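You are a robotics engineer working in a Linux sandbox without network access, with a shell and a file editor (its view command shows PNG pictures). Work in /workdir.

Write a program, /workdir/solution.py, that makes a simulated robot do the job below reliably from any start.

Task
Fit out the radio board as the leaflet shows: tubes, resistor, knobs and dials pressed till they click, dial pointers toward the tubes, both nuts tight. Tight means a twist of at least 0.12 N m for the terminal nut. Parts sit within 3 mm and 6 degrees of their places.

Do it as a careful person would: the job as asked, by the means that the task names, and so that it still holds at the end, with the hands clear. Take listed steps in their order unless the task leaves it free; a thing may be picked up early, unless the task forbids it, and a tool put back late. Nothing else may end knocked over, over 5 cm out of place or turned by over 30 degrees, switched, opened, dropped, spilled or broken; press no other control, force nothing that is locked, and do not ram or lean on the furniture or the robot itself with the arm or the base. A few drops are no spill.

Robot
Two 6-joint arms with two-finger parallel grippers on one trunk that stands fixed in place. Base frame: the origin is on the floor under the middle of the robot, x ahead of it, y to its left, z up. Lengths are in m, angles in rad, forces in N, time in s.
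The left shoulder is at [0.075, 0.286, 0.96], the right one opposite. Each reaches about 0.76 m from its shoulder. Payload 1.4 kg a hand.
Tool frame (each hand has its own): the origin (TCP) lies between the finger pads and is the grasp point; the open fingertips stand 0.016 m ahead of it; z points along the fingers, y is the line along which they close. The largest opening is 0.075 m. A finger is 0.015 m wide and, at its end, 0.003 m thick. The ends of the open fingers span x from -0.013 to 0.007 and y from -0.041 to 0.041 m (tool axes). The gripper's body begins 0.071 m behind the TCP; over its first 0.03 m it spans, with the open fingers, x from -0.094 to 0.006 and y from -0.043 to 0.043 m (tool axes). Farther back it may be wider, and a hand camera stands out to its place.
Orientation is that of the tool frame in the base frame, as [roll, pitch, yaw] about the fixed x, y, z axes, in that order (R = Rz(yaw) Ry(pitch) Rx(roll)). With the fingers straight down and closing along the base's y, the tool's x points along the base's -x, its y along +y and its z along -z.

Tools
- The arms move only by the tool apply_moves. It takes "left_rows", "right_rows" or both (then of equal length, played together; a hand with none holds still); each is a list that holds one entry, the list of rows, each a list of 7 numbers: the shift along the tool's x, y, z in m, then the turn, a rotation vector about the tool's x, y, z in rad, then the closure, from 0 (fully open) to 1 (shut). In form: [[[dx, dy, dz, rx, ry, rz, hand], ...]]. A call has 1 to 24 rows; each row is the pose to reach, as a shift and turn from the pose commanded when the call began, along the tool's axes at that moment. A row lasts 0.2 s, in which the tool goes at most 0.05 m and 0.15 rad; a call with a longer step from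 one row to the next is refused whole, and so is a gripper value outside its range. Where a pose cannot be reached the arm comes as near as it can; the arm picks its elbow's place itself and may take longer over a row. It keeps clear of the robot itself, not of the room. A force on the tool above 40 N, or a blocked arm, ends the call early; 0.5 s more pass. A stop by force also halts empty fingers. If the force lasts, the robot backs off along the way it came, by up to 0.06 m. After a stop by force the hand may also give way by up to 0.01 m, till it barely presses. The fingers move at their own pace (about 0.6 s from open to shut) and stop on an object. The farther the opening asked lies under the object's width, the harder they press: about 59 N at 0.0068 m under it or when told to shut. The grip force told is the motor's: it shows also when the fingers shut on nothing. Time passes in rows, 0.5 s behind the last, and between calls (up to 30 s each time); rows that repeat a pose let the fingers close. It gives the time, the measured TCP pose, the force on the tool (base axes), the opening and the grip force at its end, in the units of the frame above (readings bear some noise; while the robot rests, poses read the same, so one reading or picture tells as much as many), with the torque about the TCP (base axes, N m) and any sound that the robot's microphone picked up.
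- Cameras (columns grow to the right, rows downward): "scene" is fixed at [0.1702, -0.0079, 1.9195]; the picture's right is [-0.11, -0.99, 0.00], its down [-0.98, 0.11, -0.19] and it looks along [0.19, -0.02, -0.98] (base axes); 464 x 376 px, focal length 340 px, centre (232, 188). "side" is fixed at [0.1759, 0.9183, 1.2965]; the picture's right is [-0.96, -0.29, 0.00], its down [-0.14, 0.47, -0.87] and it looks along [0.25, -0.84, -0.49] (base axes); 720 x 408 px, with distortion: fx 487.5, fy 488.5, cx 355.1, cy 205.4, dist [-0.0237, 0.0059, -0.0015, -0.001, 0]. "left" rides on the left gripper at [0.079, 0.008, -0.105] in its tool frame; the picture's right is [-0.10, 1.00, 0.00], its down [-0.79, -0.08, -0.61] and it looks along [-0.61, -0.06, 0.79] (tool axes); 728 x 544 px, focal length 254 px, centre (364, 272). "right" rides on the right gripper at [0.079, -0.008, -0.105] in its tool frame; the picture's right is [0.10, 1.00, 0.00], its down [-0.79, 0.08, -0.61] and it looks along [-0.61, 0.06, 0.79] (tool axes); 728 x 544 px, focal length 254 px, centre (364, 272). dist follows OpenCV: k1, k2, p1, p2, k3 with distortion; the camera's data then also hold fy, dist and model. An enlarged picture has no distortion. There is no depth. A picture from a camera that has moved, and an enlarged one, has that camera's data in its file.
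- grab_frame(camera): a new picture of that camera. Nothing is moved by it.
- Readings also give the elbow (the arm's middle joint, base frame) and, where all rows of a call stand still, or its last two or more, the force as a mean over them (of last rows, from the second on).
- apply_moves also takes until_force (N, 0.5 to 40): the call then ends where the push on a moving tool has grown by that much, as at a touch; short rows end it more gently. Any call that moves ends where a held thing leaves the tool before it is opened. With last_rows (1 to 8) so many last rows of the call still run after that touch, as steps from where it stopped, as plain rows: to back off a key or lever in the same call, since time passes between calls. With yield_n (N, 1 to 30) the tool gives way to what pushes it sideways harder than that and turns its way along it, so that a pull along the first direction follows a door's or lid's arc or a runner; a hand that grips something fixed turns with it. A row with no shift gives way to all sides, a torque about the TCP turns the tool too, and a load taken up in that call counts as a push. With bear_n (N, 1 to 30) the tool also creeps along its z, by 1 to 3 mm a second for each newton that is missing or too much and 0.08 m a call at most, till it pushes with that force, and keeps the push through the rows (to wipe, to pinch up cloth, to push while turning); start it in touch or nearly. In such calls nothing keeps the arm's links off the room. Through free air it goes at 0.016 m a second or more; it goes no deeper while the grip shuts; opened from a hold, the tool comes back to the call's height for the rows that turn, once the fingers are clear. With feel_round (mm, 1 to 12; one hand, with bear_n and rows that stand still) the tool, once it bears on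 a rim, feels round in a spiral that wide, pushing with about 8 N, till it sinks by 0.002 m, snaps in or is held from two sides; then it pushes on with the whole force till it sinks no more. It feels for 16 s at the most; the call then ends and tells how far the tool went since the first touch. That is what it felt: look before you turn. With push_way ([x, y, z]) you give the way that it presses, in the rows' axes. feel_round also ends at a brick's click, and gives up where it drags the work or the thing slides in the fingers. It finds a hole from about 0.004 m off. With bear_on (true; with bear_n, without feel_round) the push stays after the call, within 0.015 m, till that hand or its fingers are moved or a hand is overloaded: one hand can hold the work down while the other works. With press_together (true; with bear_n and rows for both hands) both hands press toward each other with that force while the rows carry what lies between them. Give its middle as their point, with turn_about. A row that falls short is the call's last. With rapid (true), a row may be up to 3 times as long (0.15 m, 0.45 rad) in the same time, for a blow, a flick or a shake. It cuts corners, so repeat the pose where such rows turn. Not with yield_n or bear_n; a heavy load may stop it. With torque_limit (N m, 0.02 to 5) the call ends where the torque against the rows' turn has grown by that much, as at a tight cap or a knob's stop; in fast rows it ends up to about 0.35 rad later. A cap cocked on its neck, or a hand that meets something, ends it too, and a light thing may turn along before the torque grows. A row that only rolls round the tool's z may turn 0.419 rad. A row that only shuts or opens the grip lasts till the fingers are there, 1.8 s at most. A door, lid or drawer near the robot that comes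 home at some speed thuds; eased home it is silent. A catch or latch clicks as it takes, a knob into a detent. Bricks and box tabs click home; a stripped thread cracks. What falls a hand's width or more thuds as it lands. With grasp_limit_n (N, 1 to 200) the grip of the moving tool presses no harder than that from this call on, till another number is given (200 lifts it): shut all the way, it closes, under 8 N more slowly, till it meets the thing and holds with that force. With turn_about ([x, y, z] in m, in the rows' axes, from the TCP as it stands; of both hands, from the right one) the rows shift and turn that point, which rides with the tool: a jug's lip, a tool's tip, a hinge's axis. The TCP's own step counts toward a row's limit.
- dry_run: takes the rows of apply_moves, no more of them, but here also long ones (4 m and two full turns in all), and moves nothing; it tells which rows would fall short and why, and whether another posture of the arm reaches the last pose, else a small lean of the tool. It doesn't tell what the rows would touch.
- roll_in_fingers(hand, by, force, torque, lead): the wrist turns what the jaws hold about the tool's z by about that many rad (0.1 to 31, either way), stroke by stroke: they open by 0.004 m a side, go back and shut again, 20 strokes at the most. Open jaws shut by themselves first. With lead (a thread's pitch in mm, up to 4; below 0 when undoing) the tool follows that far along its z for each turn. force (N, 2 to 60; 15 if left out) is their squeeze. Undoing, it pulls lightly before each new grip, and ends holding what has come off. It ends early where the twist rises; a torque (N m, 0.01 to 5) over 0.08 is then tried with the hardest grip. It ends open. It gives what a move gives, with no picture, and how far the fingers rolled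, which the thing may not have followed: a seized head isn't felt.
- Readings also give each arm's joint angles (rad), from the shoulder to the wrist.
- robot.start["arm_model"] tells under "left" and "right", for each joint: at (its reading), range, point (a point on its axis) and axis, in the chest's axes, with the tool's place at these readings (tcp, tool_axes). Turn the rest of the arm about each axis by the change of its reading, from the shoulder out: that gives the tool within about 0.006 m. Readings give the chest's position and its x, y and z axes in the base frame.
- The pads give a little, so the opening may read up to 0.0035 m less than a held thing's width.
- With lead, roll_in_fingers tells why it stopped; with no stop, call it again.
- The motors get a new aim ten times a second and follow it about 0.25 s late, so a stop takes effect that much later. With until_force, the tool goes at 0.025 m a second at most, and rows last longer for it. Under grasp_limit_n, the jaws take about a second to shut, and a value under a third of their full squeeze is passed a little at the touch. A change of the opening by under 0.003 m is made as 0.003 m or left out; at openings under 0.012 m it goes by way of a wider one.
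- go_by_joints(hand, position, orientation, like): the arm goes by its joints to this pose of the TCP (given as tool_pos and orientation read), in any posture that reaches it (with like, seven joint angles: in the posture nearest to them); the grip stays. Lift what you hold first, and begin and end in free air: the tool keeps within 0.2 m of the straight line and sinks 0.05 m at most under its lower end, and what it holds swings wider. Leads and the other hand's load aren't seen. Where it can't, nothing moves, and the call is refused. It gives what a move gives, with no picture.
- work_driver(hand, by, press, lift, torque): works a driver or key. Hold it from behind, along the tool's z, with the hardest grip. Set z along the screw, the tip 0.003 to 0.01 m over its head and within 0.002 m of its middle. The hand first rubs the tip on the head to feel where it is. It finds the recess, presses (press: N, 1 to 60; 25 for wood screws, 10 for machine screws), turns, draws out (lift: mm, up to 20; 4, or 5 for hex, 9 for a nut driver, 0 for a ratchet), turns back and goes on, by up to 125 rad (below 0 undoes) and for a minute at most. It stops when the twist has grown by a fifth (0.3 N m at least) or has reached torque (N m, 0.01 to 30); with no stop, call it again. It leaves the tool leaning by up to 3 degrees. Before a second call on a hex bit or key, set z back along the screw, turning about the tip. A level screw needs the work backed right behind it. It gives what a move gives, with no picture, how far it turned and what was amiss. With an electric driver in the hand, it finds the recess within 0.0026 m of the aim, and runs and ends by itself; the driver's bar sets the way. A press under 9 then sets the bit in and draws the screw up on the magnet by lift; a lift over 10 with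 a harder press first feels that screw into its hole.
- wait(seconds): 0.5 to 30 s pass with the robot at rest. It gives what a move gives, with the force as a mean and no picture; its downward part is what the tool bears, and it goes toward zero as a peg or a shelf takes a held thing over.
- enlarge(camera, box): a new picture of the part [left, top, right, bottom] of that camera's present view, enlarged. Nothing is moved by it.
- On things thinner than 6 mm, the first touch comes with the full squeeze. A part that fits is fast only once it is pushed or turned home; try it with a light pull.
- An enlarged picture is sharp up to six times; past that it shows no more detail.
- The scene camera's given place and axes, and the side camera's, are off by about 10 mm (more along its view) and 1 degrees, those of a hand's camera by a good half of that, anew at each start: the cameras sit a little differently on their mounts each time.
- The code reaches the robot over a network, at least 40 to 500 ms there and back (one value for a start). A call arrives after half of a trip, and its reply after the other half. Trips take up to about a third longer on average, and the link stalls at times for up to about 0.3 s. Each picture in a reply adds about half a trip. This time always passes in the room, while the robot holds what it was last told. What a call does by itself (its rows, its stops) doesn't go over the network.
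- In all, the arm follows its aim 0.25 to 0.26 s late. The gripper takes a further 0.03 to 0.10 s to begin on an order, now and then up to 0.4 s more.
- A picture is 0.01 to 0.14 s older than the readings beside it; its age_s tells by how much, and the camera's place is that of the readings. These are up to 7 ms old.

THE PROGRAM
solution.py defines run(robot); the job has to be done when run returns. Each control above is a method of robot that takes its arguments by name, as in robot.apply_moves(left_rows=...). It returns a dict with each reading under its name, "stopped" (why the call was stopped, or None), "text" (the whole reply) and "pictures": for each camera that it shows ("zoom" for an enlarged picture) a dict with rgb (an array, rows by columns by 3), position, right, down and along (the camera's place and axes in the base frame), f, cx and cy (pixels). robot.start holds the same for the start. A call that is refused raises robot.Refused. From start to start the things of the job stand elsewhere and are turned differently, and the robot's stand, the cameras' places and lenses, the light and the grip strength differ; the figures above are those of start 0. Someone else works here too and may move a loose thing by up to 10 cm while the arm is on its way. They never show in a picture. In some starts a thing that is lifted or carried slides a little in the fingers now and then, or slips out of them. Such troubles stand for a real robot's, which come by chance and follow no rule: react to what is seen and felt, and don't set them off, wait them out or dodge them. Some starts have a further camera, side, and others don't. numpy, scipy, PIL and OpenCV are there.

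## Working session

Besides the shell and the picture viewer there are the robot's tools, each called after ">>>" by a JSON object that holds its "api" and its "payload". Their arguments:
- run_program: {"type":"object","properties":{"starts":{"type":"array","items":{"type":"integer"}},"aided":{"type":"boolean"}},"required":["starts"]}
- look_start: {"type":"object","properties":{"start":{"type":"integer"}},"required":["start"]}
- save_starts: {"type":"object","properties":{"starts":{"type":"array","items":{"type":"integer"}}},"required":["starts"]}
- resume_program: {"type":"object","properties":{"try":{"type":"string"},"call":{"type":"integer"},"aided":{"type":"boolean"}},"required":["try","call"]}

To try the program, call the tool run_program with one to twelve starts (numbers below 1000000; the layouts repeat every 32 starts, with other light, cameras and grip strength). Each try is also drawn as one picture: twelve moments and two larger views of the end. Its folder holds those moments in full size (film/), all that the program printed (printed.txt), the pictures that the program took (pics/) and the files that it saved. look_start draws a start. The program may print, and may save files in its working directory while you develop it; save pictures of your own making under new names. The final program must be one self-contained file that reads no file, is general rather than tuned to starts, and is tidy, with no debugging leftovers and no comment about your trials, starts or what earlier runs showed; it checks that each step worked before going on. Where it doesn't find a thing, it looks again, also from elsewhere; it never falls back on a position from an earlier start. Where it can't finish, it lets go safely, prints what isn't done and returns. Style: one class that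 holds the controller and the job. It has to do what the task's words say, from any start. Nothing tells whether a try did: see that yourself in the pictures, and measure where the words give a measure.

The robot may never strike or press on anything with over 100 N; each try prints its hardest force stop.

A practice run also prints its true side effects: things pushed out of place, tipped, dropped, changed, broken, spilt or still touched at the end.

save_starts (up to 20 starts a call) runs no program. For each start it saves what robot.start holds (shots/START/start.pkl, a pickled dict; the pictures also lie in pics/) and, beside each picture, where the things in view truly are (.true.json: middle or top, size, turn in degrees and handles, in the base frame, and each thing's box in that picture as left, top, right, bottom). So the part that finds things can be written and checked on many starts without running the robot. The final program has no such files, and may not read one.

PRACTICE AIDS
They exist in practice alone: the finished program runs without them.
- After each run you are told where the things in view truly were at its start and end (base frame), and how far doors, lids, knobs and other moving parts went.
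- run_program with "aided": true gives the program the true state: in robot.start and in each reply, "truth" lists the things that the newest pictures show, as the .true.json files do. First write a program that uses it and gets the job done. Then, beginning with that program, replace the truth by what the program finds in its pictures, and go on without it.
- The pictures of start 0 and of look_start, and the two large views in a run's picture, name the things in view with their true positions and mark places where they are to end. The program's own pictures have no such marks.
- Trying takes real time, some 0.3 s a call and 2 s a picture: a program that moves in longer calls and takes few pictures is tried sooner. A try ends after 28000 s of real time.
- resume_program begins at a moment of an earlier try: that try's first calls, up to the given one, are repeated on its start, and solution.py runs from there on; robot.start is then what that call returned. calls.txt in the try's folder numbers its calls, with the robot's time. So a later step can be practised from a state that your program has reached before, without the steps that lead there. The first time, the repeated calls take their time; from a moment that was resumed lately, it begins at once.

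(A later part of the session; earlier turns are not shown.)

```bash
cd /workdir; cat src/b_search.py
```

```text
# Searching the table. Tints are differences from the wood in brightness, red over green and blue over green.
TINT = np.float32([(0.12, 0.12, 0.12), (1, -1, 0), (0, -1, 1)])
TINTS = {"dark": (-0.16, -0.08, 0.1), "grey": (0, -0.09, 0.11), "pale": (0.1, -0.08, 0.06),
         "green": (-0.07, -0.42, -0.13), "red": (-0.09, 0.45, 0.04), "blue": (-0.05, -0.24, 0.38),
         "copper": (-0.12, 0.32, -0.4), "amber": (0.02, 0.12, -0.26), "yellow": (0, -0.02, -0.25)}
RACKS = ((125, 195, 14), (52, 185, 10), (36, 56, 12))
LEAFLET = turn(Y, 30 * DEG) @ shift(0.06), 0.06, 0.212, 0, 0.3


def overhead(views, height, feature):
    """Mean over the views of a feature of their colours, mapped at a height over the table."""
    total, weights = 0, 0.3
    for view in views:
        pixels = map_pixels(view, TABLE + height)
        nearness = np.float32(0.4 / length(MAP - view.pose[:3, 3])) ** 3
        weight = nearness * (cv2.erode(sample(view.clear, pixels), np.ones((5, 5))) == 255)
        total = total + weight * feature(view, np.log(sample(blurred(view, 0.7), pixels) + 1e-3))
        weights = weights + weight
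    return total / weights


def slopes(views, height, channels, faint):
    """Map of the way, as a complex number, in which a mix of the colour channels rises."""
    def feature(_, colours):
        along, across = np.gradient(blur(colours @ np.float32(channels), 0.8))
        return (along + 1j * across) / np.sqrt(along ** 2 + across ** 2 + faint ** 2)
    return overhead(views, height, feature)


def spot_outline(slope, edges, yaws, allowed):
    """Pose on the table at which the slope rises most clearly across all these edges, and how clearly."""
    inward = 1j * (edges[:, 3] + 1j * edges[:, 4])

    def terms_at(yaw):
        rises = {way: (slope * np.complex64(np.exp(-1j * yaw) / way)).real for way in set(inward)}
        return [(rises[way], *edge[:2]) for way, edge in zip(inward, edges)]
    return match(terms_at, np.multiply(yaws, DEG), allowed, 1)[0]


def spot_furniture(views, board):
    """Obstacles for the wall, the leaflet and the racks, the table's front edge, and the bare table's map."""
    def straight(span):
        return outline_edges([(0, span / 2, 0), (0, -span / 2, 0)], SHINY, 40)[:40]

    ground, raised = (slopes(views, height, (0, 0.5, 0.5), 0.02) for height in (0, 0.01))
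    square = np.arange(-3, 3.1, 0.5)
    _, front = spot_outline(ground, straight(1000), square, (abs(MAP_Y - 0.07) < CELL) & (MAP_X < board[0, 3]))
    _, wall = spot_outline(slopes(views, 0, (-1, 0, 1), 0.01), straight(450), square - 90,
                           (abs(MAP_X - 0.6) < CELL) & (MAP_Y < -0.4))
    _, leaflet = spot_outline(ground, straight(420), range(-25, 25), MAP_X > board[0, 3] + 0.1)
    blocks = [block(wall @ shift(0.5), 0.5, 1, 0, 1), block(leaflet @ LEAFLET[0], *LEAFLET[1:])]
    table = carry(invert(front), MAP)[..., 0] > 0
    for width, span, height in RACKS:
        free = table & (room_on_map(blocks + [place_block(board, BOARD_BLOCKS[0])]) > 0.4 * width * MM)
        corners = np.array([(1, 1, 0), (-1, 1, 0), (-1, -1, 0), (1, -1, 0)]) * (width / 2, span / 2, 0)
        clarity, rack = spot_outline(raised, outline_edges(corners, SHINY, 6), range(-90, 90, 3), free)
        if clarity > 0.5:
            blocks.append(block(rack, width / 2 * MM, span / 2 * MM, 0, height * MM))
    return blocks, table


def gap_to(blocks, points):
    """Distance from points to these obstacles alone, up to 0.05."""
    return distance_to([place_block(shift(z=0.05), item) for item in blocks], points + (0, 0, 0.05))


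def room_on_map(blocks):
    return gap_to(blocks, MAP + (0, 0, 5 * MM))


def wood_map(view, table, blocks):
    """The tint of the bare table around each cell, in this view. A chequer fills the rest: it leaves a median alone."""
    spots = MAP[::2, ::2]
    pixels = project(view, spots)
    bare = table[::2, ::2] & (sample(view.clear, pixels) == 255)
    for share in (0.01, 0.05, 0.15, 0.4):
        bare &= distance_to(blocks, spots + share * (view.pose[:3, 3] - spots)) > 0
    tints = np.clip(np.log(sample(view.image, pixels) + 1e-3) @ TINT.T * 250 + 128, 0, 255)
    tints = np.where(bare[..., None], tints, 255 * (np.indices(bare.shape).sum(0) % 2)[..., None])
    median = np.float32(cv2.medianBlur(tints.astype(np.uint8), 25))
    known = np.float32((median % 255 > 0).all(-1)) + 1e-6
    return cv2.resize((blur(median * known[..., None], 2) / blur(known, 2)[..., None] - 127.5) / 250, MAP_X.shape[::-1])


def tint_maps(views, height):
    """For each tint, a map of how much the views agree that it is there at this height."""
    known = np.float32(list(TINTS.values()))

    def feature(view, colours):
        tints = colours @ TINT.T - view.wood
        alike = np.maximum(tints @ unit(known).T, 0) / np.sqrt((tints ** 2).sum(-1, keepdims=True) + 0.035 ** 2)
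        too_blue = np.clip((tints[..., 2:] - known[:, 2]) / 0.06 - 1.2, 0, 1) * (known[:, 2] > 0.05) * (known[:, 2] < 0.2)
        return np.moveaxis(np.float32(alike ** 8 * (1 - too_blue)), -1, 0)
    return dict(zip(TINTS, overhead(views, height, feature)))


def spot_parts(maps, kind_of_part, rest, allowed, count):
    """Likely poses, with their scores, of a part that rests in this way, judged by its tints alone."""
    terms, cells = [], kind_of_part.radius / CELL
    for along, names in kind_of_part.looks:
        x, y, z, _ = rest @ (0, 0, along * MM, 1)
        level = maps[min(maps, key=lambda height: abs(height - z))]
        inside, around = np.minimum(sum(level[name] for name in names.split()), 1), np.minimum(sum(level.values()), 1)
        terms.append((blur(inside, 0.4 * cells) - 0.7 * blur(around * allowed, 1.8 * cells), x, y))
    yaws = np.arange(0, 360, 10) * DEG if abs(rest[2, 2]) < 0.9 else [0.0]
    ends = np.linspace(0, 2 * np.pi, 1 if len(yaws) == 1 else 8 if kind_of_part.extras else 2, endpoint=False)
    return [(score, pose @ turn(Z, end) @ rest) for score, pose in match(lambda _: terms, yaws, allowed, count)
            for end in ends if score > 0.02]


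def plain_edges(kind_of_part, eye):
    """The edges of a part that show against the table; a mirror's outline takes the table's colour."""
    edges = solid_edges(kind_of_part.solid, eye, np.array(SHINY), 1.5 * MM)
    return edges[edges[:, 2] < 26 * MM] if kind_of_part.name == "silvered tube" else edges


def check_part(views, kind_of_part, pose):
    """Fit a part's outline in the views that show it best: its pose and the share of its edges that were found."""
    corners = corners_of(kind_of_part, pose)
    views = sorted((view for view in views if (sample(view.clear, project(view, corners)[None]) == 255).sum() > 6),
                   key=lambda view: length(eye_in(view, pose)) / view.focal)[:3]
    share = 0.0
    for spread, reaches in ((10, (14, 9, 5, 3)), (5, (8, 4, 2))):
        if views:
            prior = resting(kind_of_part, pose, spread, 0.3, 0.2, 1.5 * spread)
            fits = [fit_edges([view], lambda eye: plain_edges(kind_of_part, eye), pose, prior, reaches,
                              SLACK) for view in views]
            steps = [to_step(invert(pose) @ settle_spin(kind_of_part, fit.pose, pose)) for fit in fits]
            shares = np.array([fit.share for fit in fits])
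            pose, share = pose @ to_pose(np.average(steps, 0, shares ** 6 + 1e-12)), shares.mean()
        if share < 0.35:
            break
    return pose, share


SLACK = 0.5 * MM


def middle_of(kind_of_part, pose):
    return (pose @ (0, 0, kind_of_part.height / 2, 1))[..., :3]


def blocks_of(kind_of_part, pose):
    return [place_block(pose, item) for item in kind_of_part.blocks]


def search_parts(views, maps, kind_of_part, allowed, taken, count):
    """The most convincing poses of so many parts of a kind, or of fewer if there are no more."""
    found, chosen, taken = [], [], list(taken)

    def has_room(pose):
        return (gap_to(taken, carry(pose, kind_of_part.balls[:, :3])) > 0.6 * kind_of_part.balls[:, 3]).all()

    def choose(least):
        for entry in sorted(found, key=lambda entry: -entry[0]):
            if entry[0] > least and has_room(entry[1]):
                chosen.append(entry)
                taken.extend(blocks_of(kind_of_part, entry[1]))

    for rest in kind_of_part.rests:
        free = allowed & (room_on_map(taken) > 0.6 * kind_of_part.radius)
        for score, pose in spot_parts(maps, kind_of_part, rest, free, 4 * count + 4):
            pose, share = check_part(views, kind_of_part, pose)
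            far = np.clip(length(pose[:3, 3] - BC) / 0.1 - 5.2, 0, 1.5)
            found.append((share + min(score, 0.3) - 0.15 * far, pose, share, score))
        choose(0.9)
    choose(0.3)
    return chosen
```

```bash
cd /workdir; cat src/c_control.py src/d_plan.py
```

```text
class Failed(Exception):
    """A step did not work out."""


class Stopped(Failed):
    """The robot ended a move early."""


class RadioBuilder:
    """Controller of both arms and the job they do."""

    def __init__(self, robot):
        self.robot = robot
        self.reply = robot.start
        self.random = np.random.default_rng(0)
        self.arms = {hand: SimpleNamespace(
            errors=NO_ERRORS, target=self.angles(hand), aim=None, sense=np.zeros(6), told_offsets=[],
            push=0.0, width=OPENING, held=None, grasp=None) for hand in SIDE}
        self.sounds = []
        self.sightings = []
        self.board_history = []
        self.parts = []
        self.surroundings = []

    # Kinematics

    @property
    def board(self):
        x, y, yaw = self.board_history[-1]
        return shift(x, y, TABLE + BOARD_TOP) @ turn(Z, yaw)

    def angles(self, hand):
        q, mirror = self.reply[hand + "_joint angles"], -SIDE[hand]
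        return np.array([mirror * q[0], q[1], q[3], q[4], mirror * (q[5] - np.pi / 2), mirror * q[6]])

    def tool(self, hand, angles=None):
        return tool_pose(hand, self.angles(hand) if angles is None else angles, self.arms[hand].errors)

    def solve(self, hand, pose):
        """Motor angles that truly bring the tool to the pose; NaN where it is out of reach."""
        errors = self.arms[hand].errors
        angles = solve_chain(invert(foot_pose(hand, errors)) @ pose) - errors[:6]
        angles = angles - errors[6:12] * weight_torques(angles)
        return np.where(((angles > LOWEST) & (angles < HIGHEST)).all(-1)[..., None], angles, np.nan)

    # Motion

    def reset_aim(self, hand):
        """Give the arm a known command again; rows are relative to it."""
        arm = self.arms[hand]
        pose = tool_pose(hand, arm.target, NO_ERRORS)
        self.reply = self.robot.go_by_joints(hand=hand, position=pose[:3, 3].tolist(),
                                             orientation=Rotation.from_matrix(pose[:3, :3]).as_euler("xyz").tolist())
        arm.aim, arm.sense, arm.push = arm.target, np.zeros(6), 0.0

    def send(self, hand, aims, **options):
        """Command these motor angles one after the other, in rows that the robot takes."""
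        arm = self.arms[hand]
        if arm.aim is None:
            self.reset_aim(hand)
        rows = [arm.aim]
        for aim in aims:
            poses = chain(np.linspace(rows[-1], aim, 11))[-1]
            steps = 10 * to_step(invert(poses[:-1]) @ poses[1:])
            sweep = max(length(steps[:, :3]).max() / 0.048, length(steps[:, 3:]).max() / 0.145,
                        abs((aim - rows[-1]) / JOINT_STEP).max())
            share = np.linspace(0, 1, 2 + (sweep > 1) * int(1.35 * sweep))[1:, None]
            rows += list(rows[-1] + (aim - rows[-1]) * (share + share ** 2 * (3 - 2 * share) * 2) / 3)
        for first in range(1, len(rows), 24):
            steps = to_step(invert(chain(arm.aim)[-1]) @ chain(np.array(rows[first:first + 24]))[-1])
            closure = np.full(len(steps), np.clip(1 - arm.width / OPENING, 0, 1))
            self.reply = self.robot.apply_moves(**{hand + "_rows": [np.c_[steps, closure].tolist()]}, **options)
            arm.aim = rows[first + len(steps) - 1]
            self.sounds.append(self.reply.get("heard"))
            if self.reply["stopped"]:
                arm.aim, arm.target, arm.push = None, self.angles(hand), 0.0
                raise Stopped(self.reply["stopped"])

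    def play(self, hand, path, push=0.0, **options):
        """Follow motor angles, leading each joint by its friction; the torques of push build up on the way."""
        arm, aims = self.arms[hand], []
        if arm.aim is None:
            self.reset_aim(hand)
        for target, share in zip(path, np.linspace(0, 1, len(path) + 1)[1:]):
            arm.sense = np.clip(arm.sense + (target - arm.target) / (0.1 * DEG), -1, 1)
            arm.target = target
            aims.append(target + FRICTION_LAG * arm.sense + (arm.push + share * (push - arm.push)) / STIFFNESS)
        arm.push = push
        self.send(hand, aims, **options)

    def ease_in(self, hand, pose, onward):
        """Creep up to a pose as if on the way onward, so that friction holds each joint back alike every time."""
        arm = self.arms[hand]
        angles, farther = self.line(hand, pose, pose)[-1], self.line(hand, pose, onward)[-1]
        arm.target, arm.sense, arm.push = angles, np.where(farther - angles > -0.03 * DEG, 1.0, -1.0), 0.0
        self.send(hand, [angles + arm.sense * (FRICTION_LAG - share * RUN_UP) for share in (1, 1, 0.6, 0.35, 0.18, 0.07, 0)])

    def line(self, hand, start, end, spacing=8 * MM):
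        """Motor angles along a straight move of the tool."""
        step = to_step(invert(start) @ end)
        count = int(max(length(step[:3]) / spacing, length(step[3:]) / 0.1)) + 1
        path = self.solve(hand, start @ to_pose(np.linspace(0, 1, count + 1)[1:, None] * step))
        if np.isnan(path).any():
            raise Failed("the way leads out of reach")
        return path

    # Looking

    def camera(self, hand, angles=None):
        return self.tool(hand, angles) @ camera_mount(hand, self.arms[hand].errors)

    def look(self, hand, points=None, box=None):
        """A view from a hand's camera, enlarged to just hold the given points."""
        arm, lens = self.arms[hand], self.robot.start["pictures"][hand]
        size = np.array(lens["rgb"].shape[1::-1])
        if points is not None:
            whole = SimpleNamespace(pose=self.camera(hand), focal=lens["f"], centre=np.array([lens["cx"], lens["cy"]]))
            pixels = np.clip(project(whole, points), 0, size)
            span = size * np.clip((np.ptp(pixels, axis=0) / size).max(), 1 / 6, 1)
            corner = np.clip((pixels.min(0) + pixels.max(0) - span) / 2, 0, size - span)
            box = np.r_[corner, corner + span]
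        if box is None:
            picture = self.robot.grab_frame(camera=hand)["pictures"][hand]
        else:
            picture = self.robot.enlarge(camera=hand, box=np.round(box, 2).tolist())["pictures"]["zoom"]
        told = shift(*picture["position"])
        told[:3, :3] = Rotation.from_matrix(np.array([picture[key] for key in ("right", "down", "along")]).T).as_matrix()
        # The told camera pose gives steadier motor angles than their readings, but for an offset.
        told = told @ invert(MOUNT[hand])
        arm.told_offsets.append((told - tool_pose(hand, self.angles(hand), NO_ERRORS))[:3, 3])
        angles = solve_chain(invert(foot_pose(hand, NO_ERRORS)) @ shift(*-np.mean(arm.told_offsets[-20:], 0)) @ told)
        angles = self.angles(hand) if np.isnan(angles).any() else angles
        view = SimpleNamespace(hand=hand, angles=angles, pose=self.camera(hand, angles), focal=picture["f"],
                               centre=np.array([picture["cx"], picture["cy"]]),
                               image=np.sqrt(picture["rgb"].astype(np.float32) / 255 + 0.01),
                               clear=np.zeros(picture["rgb"].shape[:2], np.uint8), smoothed={})
        view.clear[3:-3, 3:-3] = 255
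        return view

    def hide_hand(self, view):
        for corners in finger_corners(self.reply[view.hand + "_width"]) + [BODY]:
            hide(view, carry(self.tool(view.hand, view.angles), corners))

    # Calibration

    def remember_board(self, view, fit):
        """Keep a sighting of the board, weighed by what its edges tell and by the joints' play."""
        nudged = self.camera(view.hand, view.angles + np.eye(6) * 0.08 * DEG)
        play = to_step(invert(fit.pose) @ view.pose @ invert(nudged) @ fit.pose)
        spread = (np.linalg.inv(fit.information + certainty(50, 50, 50, 20, 20, 20)) + play.T @ play
                  + np.linalg.inv(certainty(0.2, 0.2, 0.2, 0.04, 0.04, 0.04)))
        self.sightings.append((view.hand, view.angles, invert(fit.pose) @ view.pose,
                               np.linalg.inv(np.linalg.cholesky(spread)), len(self.board_history) - 1))

    def calibrate(self):
        """Fit both arms' errors and the board's places to all sightings."""
        groups = {hand: [np.array(column) for column in zip(*[s[1:] for s in self.sightings if s[0] == hand])]
                  for hand in SIDE}

        def misfit(values):
            scaled, places = values[:48].reshape(2, 24), values[48:].reshape(-1, 3)
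            boards = shift(places[:, 0], places[:, 1], TABLE + BOARD_TOP) @ turn(Z, places[:, 2])
            misses = [scaled.ravel()]
            for hand, errors in zip(SIDE, scaled * ARM_SPREAD):
                if groups[hand]:
                    angles, seen, weight, place = groups[hand]
                    cameras = tool_pose(hand, angles, errors) @ camera_mount(hand, errors)
                    misses.append((weight @ to_step(seen @ invert(cameras) @ boards[place])[..., None]).ravel())
            return np.concatenate(misses)

        guess = np.concatenate([arm.errors / ARM_SPREAD for arm in self.arms.values()] + self.board_history)
        values = least_squares(misfit, guess, loss="soft_l1", f_scale=2.5, x_scale="jac", ftol=1e-4).x
        for arm, scaled in zip(self.arms.values(), values[:48].reshape(2, 24)):
            arm.errors = scaled * ARM_SPREAD
        self.board_history = list(values[48:].reshape(-1, 3))

    def sight_board(self, hand, points=None, box=None):
        """Look for the board and use what is seen for the calibration."""
        view = self.look(hand, points, box)
        self.hide_hand(view)
        fit = search_board(view, ([self.board] if self.board_history else []) + spot_board(view)[:3])
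        if fit:
            self.board_history = self.board_history or [np.r_[fit.pose[:2, 3], heading_of(fit.pose)]]
            self.remember_board(view, fit)
            self.calibrate()
        return fit

    def calibration_poses(self, hand, count):
        """Very different postures, high over the table, that all see the board."""
        draw, many = self.random.uniform, 4000
        x, y = self.board[0, 3] + draw(-0.2, 0.08, many), self.board[1, 3] + draw(-0.25, 0.25, many)
        tools = shift(x, y, draw(0.9, 0.99, many)) @ pointing(
            outward(hand, x, y) + draw(-1.2, 1.2, many), draw(-0.1, 0.9, many), draw(-1.8, 1.8, many))
        angles = self.solve(hand, tools)
        marks = carry(invert(tools @ MOUNT[hand]) @ self.board, np.array([(u, v, 10) for _, u, v in FIXTURES]) * MM)
        across, down = abs(marks[..., 0] / marks[..., 2]), marks[..., 1] / marks[..., 2]
        seen = (across < 1.3) & (down > -1) & (down < np.minimum(0.35, 2 * across - 0.2)) & (length(marks) < 0.33)
        high = carry(tools, hand_balls(0)[:, :3])[..., 2].min(1) > 0.875
        angles = angles[((seen & (marks[..., 2] > 0)).mean(1) > 0.7) & high & (x > 0.27) & (x < 0.55)
                        & (abs(y) < 0.26) & (angles[:, 2] > 0.6) & ~np.isnan(angles).any(1)]
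        chosen = [self.arms[hand].target]
        for limit in [1.0] + [np.inf] * (count - 1):
            novelty = length((angles[:, None] - np.array(chosen)) * (2, 1.5, 1, 1, 1, 0.7)).min(1)
            chosen.append(angles[np.argmax(novelty * (novelty < limit))])
        return chosen[1:]

    def calibrate_arm(self, hand):
        side = SIDE[hand]
        for x, y, heading in ((0.36, 0.08, -0.2), (0.3, 0.0, -0.3), (0.38, 0.14, -0.6), (0.3, 0.16, 0.0)):
            self.play(hand, [self.solve(hand, shift(x, y * side, 0.98) @ pointing(heading * side, 0.12))])
            if self.sight_board(hand, box=(80, 0, 648, 424)):
                break
        else:
            raise Failed("the board is not to be seen")
        for angles in self.calibration_poses(hand, 6):
            self.play(hand, [angles])
            self.sight_board(hand, carry(self.board, np.array(grid((-0.17, 0.17), (-0.09, 0.09), (0,))).T))

    # Keeping clear

    def obstacles(self, hand, without=None):
        """Everything that this arm must not touch."""
        other = "left" if hand == "right" else "right"
        blocks = self.surroundings + [place_block(self.board, item) for item in BOARD_BLOCKS if self.board_history]
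        for part in self.parts:
            if part is not without and part.pose is not None:
                blocks += [place_block(part.pose, item) for item in part.kind.blocks]
        centres, radii = self.balls(other, self.angles(other), self.arms[other].width)
        return blocks + [block(shift(*centre), 0, 0, -0.05, 0.05, 0.075) for centre in centres[[0, 52, 58, 59, 63]]]

    def balls(self, hand, angles, width, load=None):
        """Centres and radii of balls that cover the arm from the forearm on, and what it carries."""
        errors = self.arms[hand].errors
        frames = chain(angles + errors[:6] + errors[6:12] * weight_torques(angles))
        foot = foot_pose(hand, errors)
        groups = [(frames[-1], hand_balls(width))] + [(frames[k], balls) for k, balls in LINK_BALLS.items()]
        groups += [] if load is None else [(frames[-1], load)]
        return (np.concatenate([carry(foot @ frame, balls[:, :3]) for frame, balls in groups], -2),
                np.concatenate([balls[:, 3] for _, balls in groups]))

    def clearances(self, hand, angles, obstacles, width, load=None):
        centres, radii = self.balls(hand, angles, width, load)
        return distance_to(obstacles, centres) - radii

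    def load(self, hand):
        """Balls that cover the held part, in the tool frame."""
        arm = self.arms[hand]
        if arm.held is None:
            return None
        balls = arm.held.kind.balls
        return np.c_[carry(invert(arm.grasp), balls[:, :3]), balls[:, 3]]

    def travel(self, hand, goal):
        """Move to these motor angles by the shortest way found that keeps clear of everything."""
        arm = self.arms[hand]
        start, obstacles = arm.target, self.obstacles(hand)
        ends = self.clearances(hand, np.array([start, goal]), obstacles, arm.width, self.load(hand))
        share = np.linspace(0, 1, 17)[1:, None]

        def is_clear(ways):
            corners = np.concatenate([np.broadcast_to(start, ways[:, :1].shape), ways], 1)
            angles = (corners[:, :-1, None] + share * np.diff(corners, axis=1)[:, :, None]).reshape(len(ways), -1, 6)
            gaps = self.clearances(hand, angles, obstacles, arm.width, self.load(hand))
            away = abs(angles[:, :, None] - np.array([start, goal])).max(-1)[..., None]
            needed = np.minimum((ends - 2 * MM + 0.03 * away).min(2), 22 * MM)
            return (gaps > needed).all((1, 2))

        if is_clear(goal[None, None])[0]:
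            return self.play(hand, [goal])
        for spread in (0.02, 0.05, 0.1, 0.2):
            noise = self.random.normal(size=(2, 300, 6)) * spread * (1, 1, 1, 3, 3, 3)
            vias = [self.solve(hand, shift(z=self.random.uniform(0, 0.08 + spread, 300)) @ self.tool(hand, end)
                               @ to_pose(shake)) for end, shake in zip((start, goal), noise)]
            vias = [via[~np.isnan(via).any(1)] for via in vias]
            count = min(len(via) for via in vias)
            ways = np.stack([vias[0][:count], vias[1][:count], np.tile(goal, (count, 1))], 1)
            ways = ways[np.argsort(length(ways[:, 0] - start) + length(np.diff(ways, axis=1)).sum(1))]
            for first in range(0, count, 25):
                clear = ways[first:first + 25][is_clear(ways[first:first + 25])]
                if len(clear):
                    return self.play(hand, clear[0])
        raise Failed("no free way")

    def vantage(self, hand, point, cost, distance=(0.12, 0.3)):
        """Motor angles from which the camera sees the point well; cost rates the way from point to camera."""
        draw, count = self.random.uniform, 6000
        tools = pointing(outward(hand, *point[:2]) + draw(-1.6, 1.6, count), draw(-0.3, 1.1, count),
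                         1.5 * draw(-1, 1, count) ** 3)
        ray = unit(np.c_[draw(-0.5, 0.5, count), draw(-0.75, -0.1, count), np.ones(count)])
        seen = carry(MOUNT[hand], ray * draw(*distance, count)[:, None])
        tools[:, :3, 3] = point - (tools[:, :3, :3] @ seen[..., None])[..., 0]
        angles, eyes = self.solve(hand, tools), (tools @ MOUNT[hand])[:, :3, 3]
        costs = cost(eyes - point) + 0.1 * length(angles - self.arms[hand].target)
        order = np.argsort(costs)[:min(1200, np.isfinite(costs).sum())]
        obstacles = self.obstacles(hand)
        for first in range(0, len(order), 200):
            batch = order[first:first + 200]
            sight = point + (eyes[batch] - point)[:, None] * np.linspace(0.3, 1, 8)[:, None]
            free = ((self.clearances(hand, angles[batch], obstacles, self.arms[hand].width).min(1) > 15 * MM)
                    & (distance_to(obstacles, sight).min(1) > 5 * MM))
            if free.any():
                return angles[batch[free][0]]
        return None

    # Choosing grasps

    def rate_poses(self, hand, tools, obstacles, width, load=None):
        """Cost of having the tool at these poses: small where there is room and the joints are free."""
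        angles, costs = self.solve(hand, tools), np.full(len(tools), np.inf)
        reached = ~np.isnan(angles).any(1)
        if reached.any():
            centres, radii = self.balls(hand, angles[reached], width, load)
            needed = 0.4 * MM + 0.05 * length(centres - tools[reached, None, :3, 3])
            spare = (distance_to(obstacles, centres) - radii - needed) / (2 * MM + needed)
            slack = np.minimum(angles - LOWEST, HIGHEST - angles)[reached]
            crowding = np.sqrt((np.exp(-2 * np.maximum(spare, 0))).sum(1))
            costs[reached] = np.where(spare.min(1) > 0, crowding + np.exp(-slack / 0.12).sum(1), np.inf)
        return costs

    def rate_grasps(self, hand, part, poses, grasps, headroom):
        """Cost of taking the part from these poses or leaving it there, with so much room above them."""
        tools = poses @ grasps
        costs = np.where(tools[:, 2, 2] < -0.3, 0.0, np.inf)
        others = self.obstacles(hand, without=part)
        stages = ((tools, jaws(part.kind, GAP), 1.0), (tools @ shift(z=-BACK_OFF), jaws(part.kind, GAP), 0.2),
                  (tools @ shift(z=-BACK_OFF / 2), jaws(part.kind, GAP), 0.2),
                  (shift(z=headroom) @ tools, jaws(part.kind, 0), 0.2))
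        for stage, width, weight in stages:
            alive = np.isfinite(costs)
            costs[alive] += weight * self.rate_poses(hand, stage[alive], others, width)
        return costs

    def holds(self, hand, part, pose, headroom):
        """Grasps that this hand can take on the part at the pose, with their costs."""
        values, found = self.random.random((30000, 5)), []
        for _ in range(3):
            grasps, contact = to_grasps(part.kind, values)
            wanted = min(13 * MM, 0.9 * np.ptp(part.kind.grip[1:]))
            costs = np.where(contact > 0.3 * wanted, 2.5 * np.maximum(1 - contact / wanted, 0), np.inf)
            alive = np.flatnonzero(np.isfinite(costs) & ((pose @ grasps)[:, 2, 2] < -0.3))
            alive = alive[~np.isnan(self.solve(hand, pose @ grasps[alive])).any(1)][:2500]
            balls = hand_balls(jaws(part.kind, GAP))
            own = distance_to([place_block(shift(z=2), item) for item in part.kind.blocks],
                              carry(shift(z=2) @ grasps[alive], balls[:, :3])) - balls[:, 3]
            alive = alive[own.min(1) > 1.5 * MM]
            costs = costs[alive] + self.rate_grasps(hand, part, pose, grasps[alive], headroom)
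            good = np.isfinite(costs)
            found.append((grasps[alive][good], costs[good]))
            if good.sum() > 500 or not good.any():
                break
            values = self.random.choice(values[alive][good], 6000) + self.random.normal(size=(6000, 5)) * (
                0.15, 0.02, 0.015, 0.15, 0.15)
            values = np.where(np.arange(5) == 1, values % 1, np.clip(values, 0, 1))
        return tuple(np.concatenate(column) for column in zip(*found))

    def best_at(self, hand, part, holds, poses, headroom, count, extra=None):
        """For each pose, the best of these holds there: its cost in all, the grasp and the part's turn."""
        grasps, costs = holds
        if not len(costs):
            return np.full(len(poses), np.inf), poses, poses
        odds = np.exp(-(costs - costs.min()) / 1.5)
        chosen = self.random.choice(len(costs), len(poses) * count, p=odds / odds.sum())
        spins, period = self.random.uniform(0, 2 * np.pi, len(chosen)), part.kind.period
        spun = np.repeat(poses, count, 0) @ turn(Z, period * np.round(spins / period) if period else spins)
        totals = costs[chosen] + self.rate_grasps(hand, part, spun, grasps[chosen], headroom)
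        totals += extra(spun @ grasps[chosen]) if extra else 0
        best = totals.reshape(-1, count).argmin(1) + count * np.arange(len(poses))
        return totals[best], grasps[chosen][best], spun[best]
```

```bash
cd /workdir; cat src/e_handle.py src/f_nut.py; cat dev/tap.py dev/env0.py dev/x10.py; cat mk.sh
```

```text
    # Handling

    def grip(self, hand, width, **options):
        arm = self.arms[hand]
        arm.width = width
        self.play(hand, [arm.target], arm.push, **options)
        return self.reply[hand + "_width"]

    def aimed(self, hand):
        return self.tool(hand, self.arms[hand].target)

    def glide(self, hand, pose, spacing=8 * MM, **options):
        """Move the tool straight to a pose."""
        self.play(hand, self.line(hand, self.aimed(hand), pose, spacing), **options)

    def bear(self, hand, point, force, steps=4, **options):
        """Push straight down at a point with a force, by aiming as far off as the soft joints give."""
        arm = self.arms[hand]
        foot = (invert(foot_pose(hand, arm.errors)) @ np.r_[point, 1])[:3]
        self.play(hand, [arm.target] * steps, joint_torques(chain(arm.target), foot, (0, 0, -force)), **options)

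    def see_part(self, hand, part):
        """Find the part closely where it is thought to be."""
        view = self.look(hand, corners_of(part.kind, part.pose, 8 * MM))
        prior = resting(part.kind, part.pose, 5, 2.5, 0.5 if part.pose[2, 2] > 0.7 else 1.5, 8)
        fit = fit_part([view], part.kind, part.pose, prior, (7, 4, 2, 1, 0.6), WOOD)
        print(' see', S(invert(part.pose) @ fit.pose), round(fit.share, 2))
        return view, fit

    def pick(self, hand, part, grasp):
        arm = self.arms[hand]
        self.grip(hand, jaws(part.kind, GAP))
        self.travel(hand, self.solve(hand, part.pose @ grasp @ shift(z=-BACK_OFF)))
        for back in (BACK_OFF / 3, 0, 0, 0):
            view, fit = self.see_part(hand, part)
            part.pose = settle_spin(part.kind, fit.pose, part.pose)
            tool, goal = self.tool(hand, view.angles), part.pose @ grasp @ shift(z=-back)
            miss = (invert(tool) @ goal)[:3, 3]
            print('  miss', miss * 1e3)
            if length(miss * (1, 0.6, 1)) < 1.5 * MM:
                break
            self.glide(hand, shift(*(goal - tool)[:3, 3] * 0.7) @ self.aimed(hand) if length(miss) < 6 * MM else goal)
        width = self.grip(hand, 0)
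        arm.held, arm.grasp, part.pose = part, centred(invert(part.pose) @ self.tool(hand)), None
        self.glide(hand, shift(z=0.03) @ self.aimed(hand))
        return width

    def see_held(self, hand, around=None):
        """Measure how the part sits in the fingers, in a view that also shows the surroundings of a point."""
        arm = self.arms[hand]
        points = corners_of(arm.held.kind, self.tool(hand) @ invert(arm.grasp), 5 * MM)
        if around is not None:
            points = np.vstack([points, around + np.array(grid((-0.05, 0.05), (-0.05, 0.05), (0,))).T])
        view = self.look(hand, points)
        tool = self.tool(hand, view.angles)
        prior = reframe(certainty(2, 1.5, 2, 0.7, 1.5, 0.7), invert(arm.grasp))
        fit = fit_part([view], arm.held.kind, tool @ invert(arm.grasp), prior, (4, 2, 1, 0.6))
        pose = fit.pose
        if arm.held.kind.period:
            pose, lead = find_spin([view], arm.held.kind, fit.pose)
            print('  spin', S(invert(fit.pose) @ pose)[5], lead)
            pose = pose if lead > 2 else fit.pose
        grasp = invert(settle_spin(arm.held.kind, pose, tool @ invert(arm.grasp))) @ tool
        print(' held', S(arm.grasp @ invert(grasp)), round(fit.share, 2))
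        arm.grasp = grasp
        return view

    def fit_board(self, view):
        """The board's pose as it shows in a view, whatever may hide some of it."""
        arm = self.arms[view.hand]
        self.hide_hand(view)
        for part in self.parts:
            pose = self.tool(view.hand, view.angles) @ invert(arm.grasp) if part is arm.held else part.pose
            if pose is not None:
                for item in part.kind.blocks:
                    hide(view, block_points(place_block(pose, item)))
        return fit_edges([view], board_edges, self.board, certainty(3, 3, 2, 0.4, 0.4, 0.5), (6, 3, 1.5, 0.8, 0.5))

    def measure(self, hand, seat):
        """Where the held part is, in the board's frame."""
        view = self.see_held(hand, (self.board @ seat)[:3, 3])
        fit = self.fit_board(view)
        print('  board', S(invert(self.board) @ fit.pose), round(fit.share, 2), round(fit.count))
        return invert(fit.pose) @ self.tool(hand, view.angles) @ invert(self.arms[hand].grasp)

    def align(self, hand, seat, play):
        """Bring the held part by sight to a pose on the board."""
        arm, goal = self.arms[hand], self.aimed(hand)
        for gain in (1, 0.7, 0.5, 0.5, 0.5, 0.5, 0.5):
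            self.ease_in(hand, goal, shift(z=-HOVER) @ goal)
            seen = self.measure(hand, seat)
            miss = to_step(invert(seen) @ settle_spin(arm.held.kind, seat, seen))
            print(' align', (seen - seat)[:3, 3] * 1e3, miss[3:] / DEG)
            if (length((seen - seat)[:3, 3] * (1, 1, 0.3)) < play and length(miss[3:] * (1, 1, 0.5)) < 1.5 * DEG):
                break
            goal = goal @ invert(arm.grasp) @ to_pose(gain * miss) @ arm.grasp
        return seen

    def probe(self, hand, seat, drop, force=4):
        """Let the held part down and lean on it lightly; gives where it then is."""
        self.glide(hand, shift(z=-drop) @ self.aimed(hand), 2 * MM)
        self.bear(hand, self.foot(hand), force)
        seen = self.measure(hand, seat)
        print(' probe', (seen - seat)[:3, 3] * 1e3, self.reply[hand + '_wrist_force'], self.sounds[-2:])
        return seen

    def foot(self, hand):
        """The middle of the held part, were the tool right at its aim."""
        arm = self.arms[hand]
        return (self.aimed(hand) @ invert(arm.grasp) @ (0, 0, arm.held.kind.height / 2, 1))[:3]

    # Tightening

    def plan_strokes(self, part, bottom):
        """The hand, and its grasps in clockwise order, that give the longest free stroke round a nut."""
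        count, best = 48, (0, None, None)
        for hand in SIDE:
            obstacles = self.obstacles(hand, without=part)
            for lean in np.arange(-0.6, 1.1, 0.1):
                grasps = (shift(z=part.kind.grip[1:].mean()) @ pointing(-np.arange(count) * 2 * np.pi / count, lean)
                          @ shift(2.5 * MM, 0, -8.5 * MM))
                free = np.isfinite(self.rate_poses(hand, bottom @ grasps, obstacles, jaws(part.kind, 4 * MM))
                                   + self.rate_poses(hand, part.pose @ grasps, obstacles, jaws(part.kind, 4 * MM)))
                runs = np.array([np.roll(free, -k) for k in range(count // 2)]).cumprod(0).sum(0)
                merit = (runs.max() - 1) * (1 - 0.3 * abs(lean))
                if merit > best[0]:
                    best = merit, hand, np.roll(grasps, -runs.argmax(), 0)[:runs.max()]
        if best[1] is None:
            raise Failed("no room to turn the nut")
        return best[1:]

    def see_nut(self, hand, part, bottom):
        """How high the nut is above its seat, and the seat as this hand sees it."""
        around = bottom[:3, 3] + np.array(grid((-0.06, 0.06), (-0.06, 0.06), (0,))).T
        view = self.look(hand, np.vstack([around, corners_of(part.kind, part.pose, 5 * MM)]))
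        fit = fit_part([view], part.kind, part.pose, certainty(3, 3, 3, 1, 1, 1), (6, 3, 1.5, 1, 0.6))
        seat = self.fit_board(view).pose @ invert(self.board) @ bottom
        information = fit.information + certainty(0.5, 0.5, 50, 1, 1, 1)
        seen = to_step(invert(seat) @ settle_spin(part.kind, fit.pose, seat))
        height = np.linalg.solve(information, fit.information @ seen)[2]
        print('  nut', seen / np.repeat([MM, DEG], 3), round(height * 1e3, 2), round(fit.share, 2))
        return height, seat, view


import pickle, time, os, sys, base64, zlib, traceback
np.set_printoptions(precision=2, suppress=True, linewidth=200)
def S(T): return to_step(T) / np.repeat([MM, DEG], 3)
class Tap:
    def __init__(s, robot):
        s._r = robot; s.start = robot.start; s.Refused = robot.Refused; s.n = 0; s.log = []; s.truth = robot.start.get('truth'); s.views = []; s.tag = ''
    def __getattr__(s, name):
        def call(**kw):
            s.n += 1
            r = getattr(s._r, name)(**kw)
            s.log.append(dict(n=s.n, name=name, kw=kw, tag=s.tag, reply={k: v for k, v in r.items() if k != 'pictures'},
                              pics={k: {a: b for a, b in p.items() if a != 'rgb'} for k, p in (r.get('pictures') or {}).items()}))
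            if r.get('truth'): s.truth = r['truth']
            return r
        return call
def harness(robot):
    tap = Tap(robot); b = RadioBuilder.__new__(RadioBuilder)
    if CHECKPOINT:
        st = pickle.loads(zlib.decompress(base64.b64decode(CHECKPOINT)))
        tap.n = st.pop('n'); tap.start = dict(tap.start, pictures=st.pop('lens'))
        for p in tap.start['pictures'].values(): p['rgb'] = np.zeros(p.pop('shape'), np.uint8)
        b.__init__(tap); b.__dict__.update(st)
        for p in b.parts: p.kind = KINDS[p.kind]
        for a in b.arms.values(): a.__dict__.setdefault('push', 0.)
    else: b.__init__(tap)
    look = b.look
    def logged(hand, *a, **kw):
        v = look(hand, *a, **kw)
        tap.views.append(dict(n=tap.n, tag=tap.tag, hand=hand, angles=v.angles, pose=v.pose, errors=b.arms[hand].errors, width=b.reply[hand + '_width'], target=b.arms[hand].target, grasp=b.arms[hand].grasp)); return v
    b.look = logged
    return tap, b
def state(tap, b):
    st = {k: v for k, v in b.__dict__.items() if k != 'robot' and not callable(v)}
    st['reply'] = {k: v for k, v in st['reply'].items() if k not in ('pictures', 'truth', 'arm_model')}
    st['n'] = tap.n; st['lens'] = {k: dict({a: c for a, c in p.items() if a != 'rgb'}, shape=p['rgb'].shape) for k, p in tap.start['pictures'].items()}
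    kinds = [p.kind for p in b.parts]
    for p in b.parts: p.kind = p.kind.name
    data = pickle.dumps(st)
    for p, k in zip(b.parts, kinds): p.kind = k
    return data
def checkpoint(tap, b, name=''):
    open(f'ck_{tap.n}.pkl', 'wb').write(state(tap, b))
    if name: print('checkpoint', name, tap.n)
def finish(tap, b):
    pickle.dump(dict(log=tap.log, views=tap.views, arms={h: SimpleNamespace(errors=a.errors) for h, a in b.arms.items()}, board=b.board_history, sightings=b.sightings), open('log.pkl', 'wb'))
def lie(x, y, deg, h=45, z=18, tilt=86):
    return shift(x, y, TABLE + z * MM) @ turn(Z, deg * DEG) @ turn(Y, tilt * DEG) @ shift(z=-h * MM)
def env0(b):
    b.parts = []
    def add(k, T): b.parts.append(SimpleNamespace(kind=KINDS[k], pose=T, fitted=False))
    for x, y, d in ((.594, .052, 85), (.3, .214, 163), (.46, .475, -58), (.262, .037, 160)): add('silvered tube', lie(x, y, d))
    add('amber tube', lie(.666, .358, -83))
    for k, x, y, yaw in (('green coil', .608, -.25, -116), ('red coil', .596, -.031, 5), ('blue coil', .399, -.43, -20), ('can', .334, .409, 0), ('can', .39, .277, 0), ('dial', .605, -.143, 125), ('dial', .413, -.508, 104),
                    ('knob', .67, -.329, 0), ('knob', .29, -.475, 0), ('nut', .725, -.327, 0), ('nut', .66, -.52, 0)):
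        add(k, shift(x, y, TABLE) @ turn(Z, yaw * DEG))
    add('resistor', lie(.464, -.313, -12, 22, 5, 90))
    b.surroundings = [block(shift(.66, -.02, TABLE) @ turn(Y, 30 * DEG) @ shift(.01), .012, .215, 0, .3), block(shift(.5, -1.1), 1, .5, 0, 2),
                      block(shift(-.1, 0), .26, .5, 0, .885), block(shift(.508, .288), .065, .1, TABLE, TABLE + .014), block(shift(.55, -.383), .028, .095, TABLE, TABLE + .01)]
def describe(T):
    z = T[:3, 2]; return 'lean %.0f toward %.0f, cam side %.0f, closing tilt %.0f' % (np.arccos(-z[2]) / DEG, np.arctan2(z[1], z[0]) / DEG, np.arcsin(-T[2, 0]) / DEG, np.arcsin(T[2, 1]) / DEG)
SEATS = {'tube': shift(-.14, .064, .004), 'coil': shift(0, 0, .003), 'can': shift(-.105), 'dial': shift(.05, -.062, .003), 'knob': shift(.113, -.07, .003), 'nut': shift(-.168, -.066, .0075), 'resistor': shift(.1597, -.0358, .0125) @ turn(Y, np.pi / 2) @ shift(z=-.022)}
def other(h): return 'left' if h == 'right' else 'right'
def peek(tap, b, h, p, el=12, size=.03, az=None, dist=(.15, .4), tag='peek', back=True):
    def cost(e):
        c = 3 * abs(np.arcsin(unit(e)[:, 2]) - el * DEG) + 2 * length(e)
        return c if az is None else c + 1.5 * (1 - np.cos(np.arctan2(e[:, 1], e[:, 0]) - az * DEG))
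    a = b.vantage(h, p, cost, dist)
    if a is None: print('no vantage', tag); return
    b.travel(h, a); return snap(tap, b, h, p, size, tag)
def snap(tap, b, h, p, size=.03, tag='snap'):
    old, tap.tag = tap.tag, tag; v = b.look(h, p + np.array(grid(*[(-size, size)] * 3)).T * .7); tap.tag = old; return v
def extra_text(r):
    return [l for l in r['text'].split('\n') if not l.startswith(('time_s', 'left_', 'right_', 'chest')) and 'allow a turn' not in l]
def lean_near(t, w=3): return lambda T: w * abs(np.arcsin(-T[:, 2, 0]) - t * DEG)
def take(tap, b, h, k, pl, extra=None):
    p = b.parts[k]; H = b.holds(h, p, p.pose, .03); c, g, s = b.best_at(h, p, H, (b.board @ pl.seat)[None], pl.headroom, 5000, extra)
    print('==', p.kind.name, c, describe(p.pose @ g[0]), '|', describe(s[0] @ g[0]), '| part in tool', invert(g[0])[:3, 3] * 1e3)
    assert np.isfinite(c[0])
    print('width', b.pick(h, p, g[0]), b.reply[h + '_gripper_force']); b.see_held(h)
    return invert(b.board) @ s[0]
def hover(tap, b, h, pl, seat):
    g = b.arms[h].grasp
    b.travel(h, b.solve(h, b.board @ shift(z=pl.headroom) @ seat @ g))
    if pl.headroom > pl.entry + .02: b.align(h, shift(z=pl.headroom) @ seat, .002)
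    b.glide(h, shift(z=pl.entry + HOVER - pl.headroom) @ b.aimed(h))
def insert(tap, b, h, pl, seat, offs=((0, 0),) * 4):
    for o in offs:
        O = shift(o[0] * MM, o[1] * MM)
        seen = b.align(h, O @ shift(z=pl.entry + HOVER) @ seat, pl.play); top = b.aimed(h)
        seen = b.probe(h, seat, (seen - seat)[2, 3] - pl.entry + .002)
        if (seen - seat)[2, 3] < pl.entry * .55: 
            b.glide(h, shift(z=.002 - pl.entry) @ b.aimed(h), push=b.arms[h].push); return True
        b.bear(h, b.foot(h), 0, 2); b.glide(h, top)
def ladder(tap, b, h, seat, Fs):
    for F in Fs:
        b.bear(h, b.foot(h), F, 3); heard = b.reply.get('heard'); f = b.reply[h + '_wrist_force']; seen = b.measure(h, seat); print(' F', F, heard, f, (seen - seat)[:3, 3] * 1e3)
        if heard: break
    b.bear(h, b.foot(h), 0)
def leave(tap, b, h, pose):
    arm = b.arms[h]; p = arm.held; b.grip(h, jaws(p.kind, GAP)); arm.held = None; p.pose = pose
    b.glide(h, b.aimed(h) @ shift(z=-BACK_OFF))
def run(robot):
    tap, b = harness(robot); t0 = time.time()
    def clock(s): print('@', s, tap.n, b.reply['time_s'], round(time.time() - t0))
    try:
        pl = PLACES[12]; nut = b.parts[14]; clock('start')
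        bottom = b.board @ shift(z=-THREAD) @ pl.seat
        h, G = b.plan_strokes(nut, bottom); arm = b.arms[h]; G = G[1:-1]
        W = jaws(nut.kind, 4 * MM); mid = len(G) // 2
        b.grip(h, W); b.travel(h, b.solve(h, nut.pose @ G[mid] @ shift(z=-BACK_OFF))); b.glide(h, nut.pose @ G[mid] @ shift(z=-.012))
        height, seat, v = b.see_nut(h, nut, bottom); height = THREAD; b.glide(h, seat @ shift(z=height) @ G[mid]); way = G[:mid][::-1]
        span = (len(G) - 1) / 48
        for k in range(18):
            b.play(h, b.solve(h, seat @ shift(z=height) @ way)); way = G[::-1]
            if k % 3 == 0:
                hh, _, v = b.see_nut(h, nut, bottom); print('   in tool', (invert(b.tool(h, v.angles)) @ _ @ shift(z=hh + .0085))[:3, 3] * 1e3)
            b.grip(h, .0192); f0 = b.reply[h + '_wrist_force']; q0 = b.reply[h + '_ft_torque']
            b.play(h, list(b.solve(h, seat @ shift(z=height - PITCH * np.linspace(0, span, len(G))) @ G)) + [b.solve(h, seat @ shift(z=height - PITCH * span) @ G[-1])] * 2)
            height = max(height - PITCH * span, 0); nut.pose = bottom @ shift(z=height)
            print(k, round((k + 1) * span, 1), f0, '->', b.reply[h + '_ft_torque'], b.reply[h + '_wrist_force'], b.reply[h + '_width'], b.reply[h + '_gripper_force'], b.reply.get('heard'), (arm.aim - b.angles(h))[5:] / DEG)
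            b.grip(h, W)
        clock('run down')
        b.play(h, b.solve(h, seat @ way)); b.see_nut(h, nut, bottom); checkpoint(tap, b, 'seated'); b.grip(h, 0)
        for j in range(1, 25):
            b.play(h, [b.solve(h, seat @ turn(Z, -j * 1. * DEG) @ G[0])] * 3); print(j, b.reply[h + '_ft_torque'], (arm.aim - b.angles(h))[5:] / DEG, round(S(b.tool(h) @ invert(seat @ G[0]))[5], 2), b.reply[h + '_width'], b.reply.get('heard'))
        b.grip(h, W); b.glide(h, b.aimed(h) @ shift(z=-.02)); b.see_nut(h, nut, bottom); clock('end')
    finally: finish(tap, b)
#!/bin/bash
# mk.sh NAME [checkpoint.pkl]
cd /workdir; cat src/[a-y]_*.py dev/tap.py > solution.py
python - "$2" >> solution.py <<'P'
import sys,base64,zlib
print('CHECKPOINT =',repr(base64.b64encode(zlib.compress(open(sys.argv[1],'rb').read())).decode() if sys.argv[1] else ''))
P
cat dev/env0.py "dev/$1.py" >> solution.py; python -m py_compile solution.py
```

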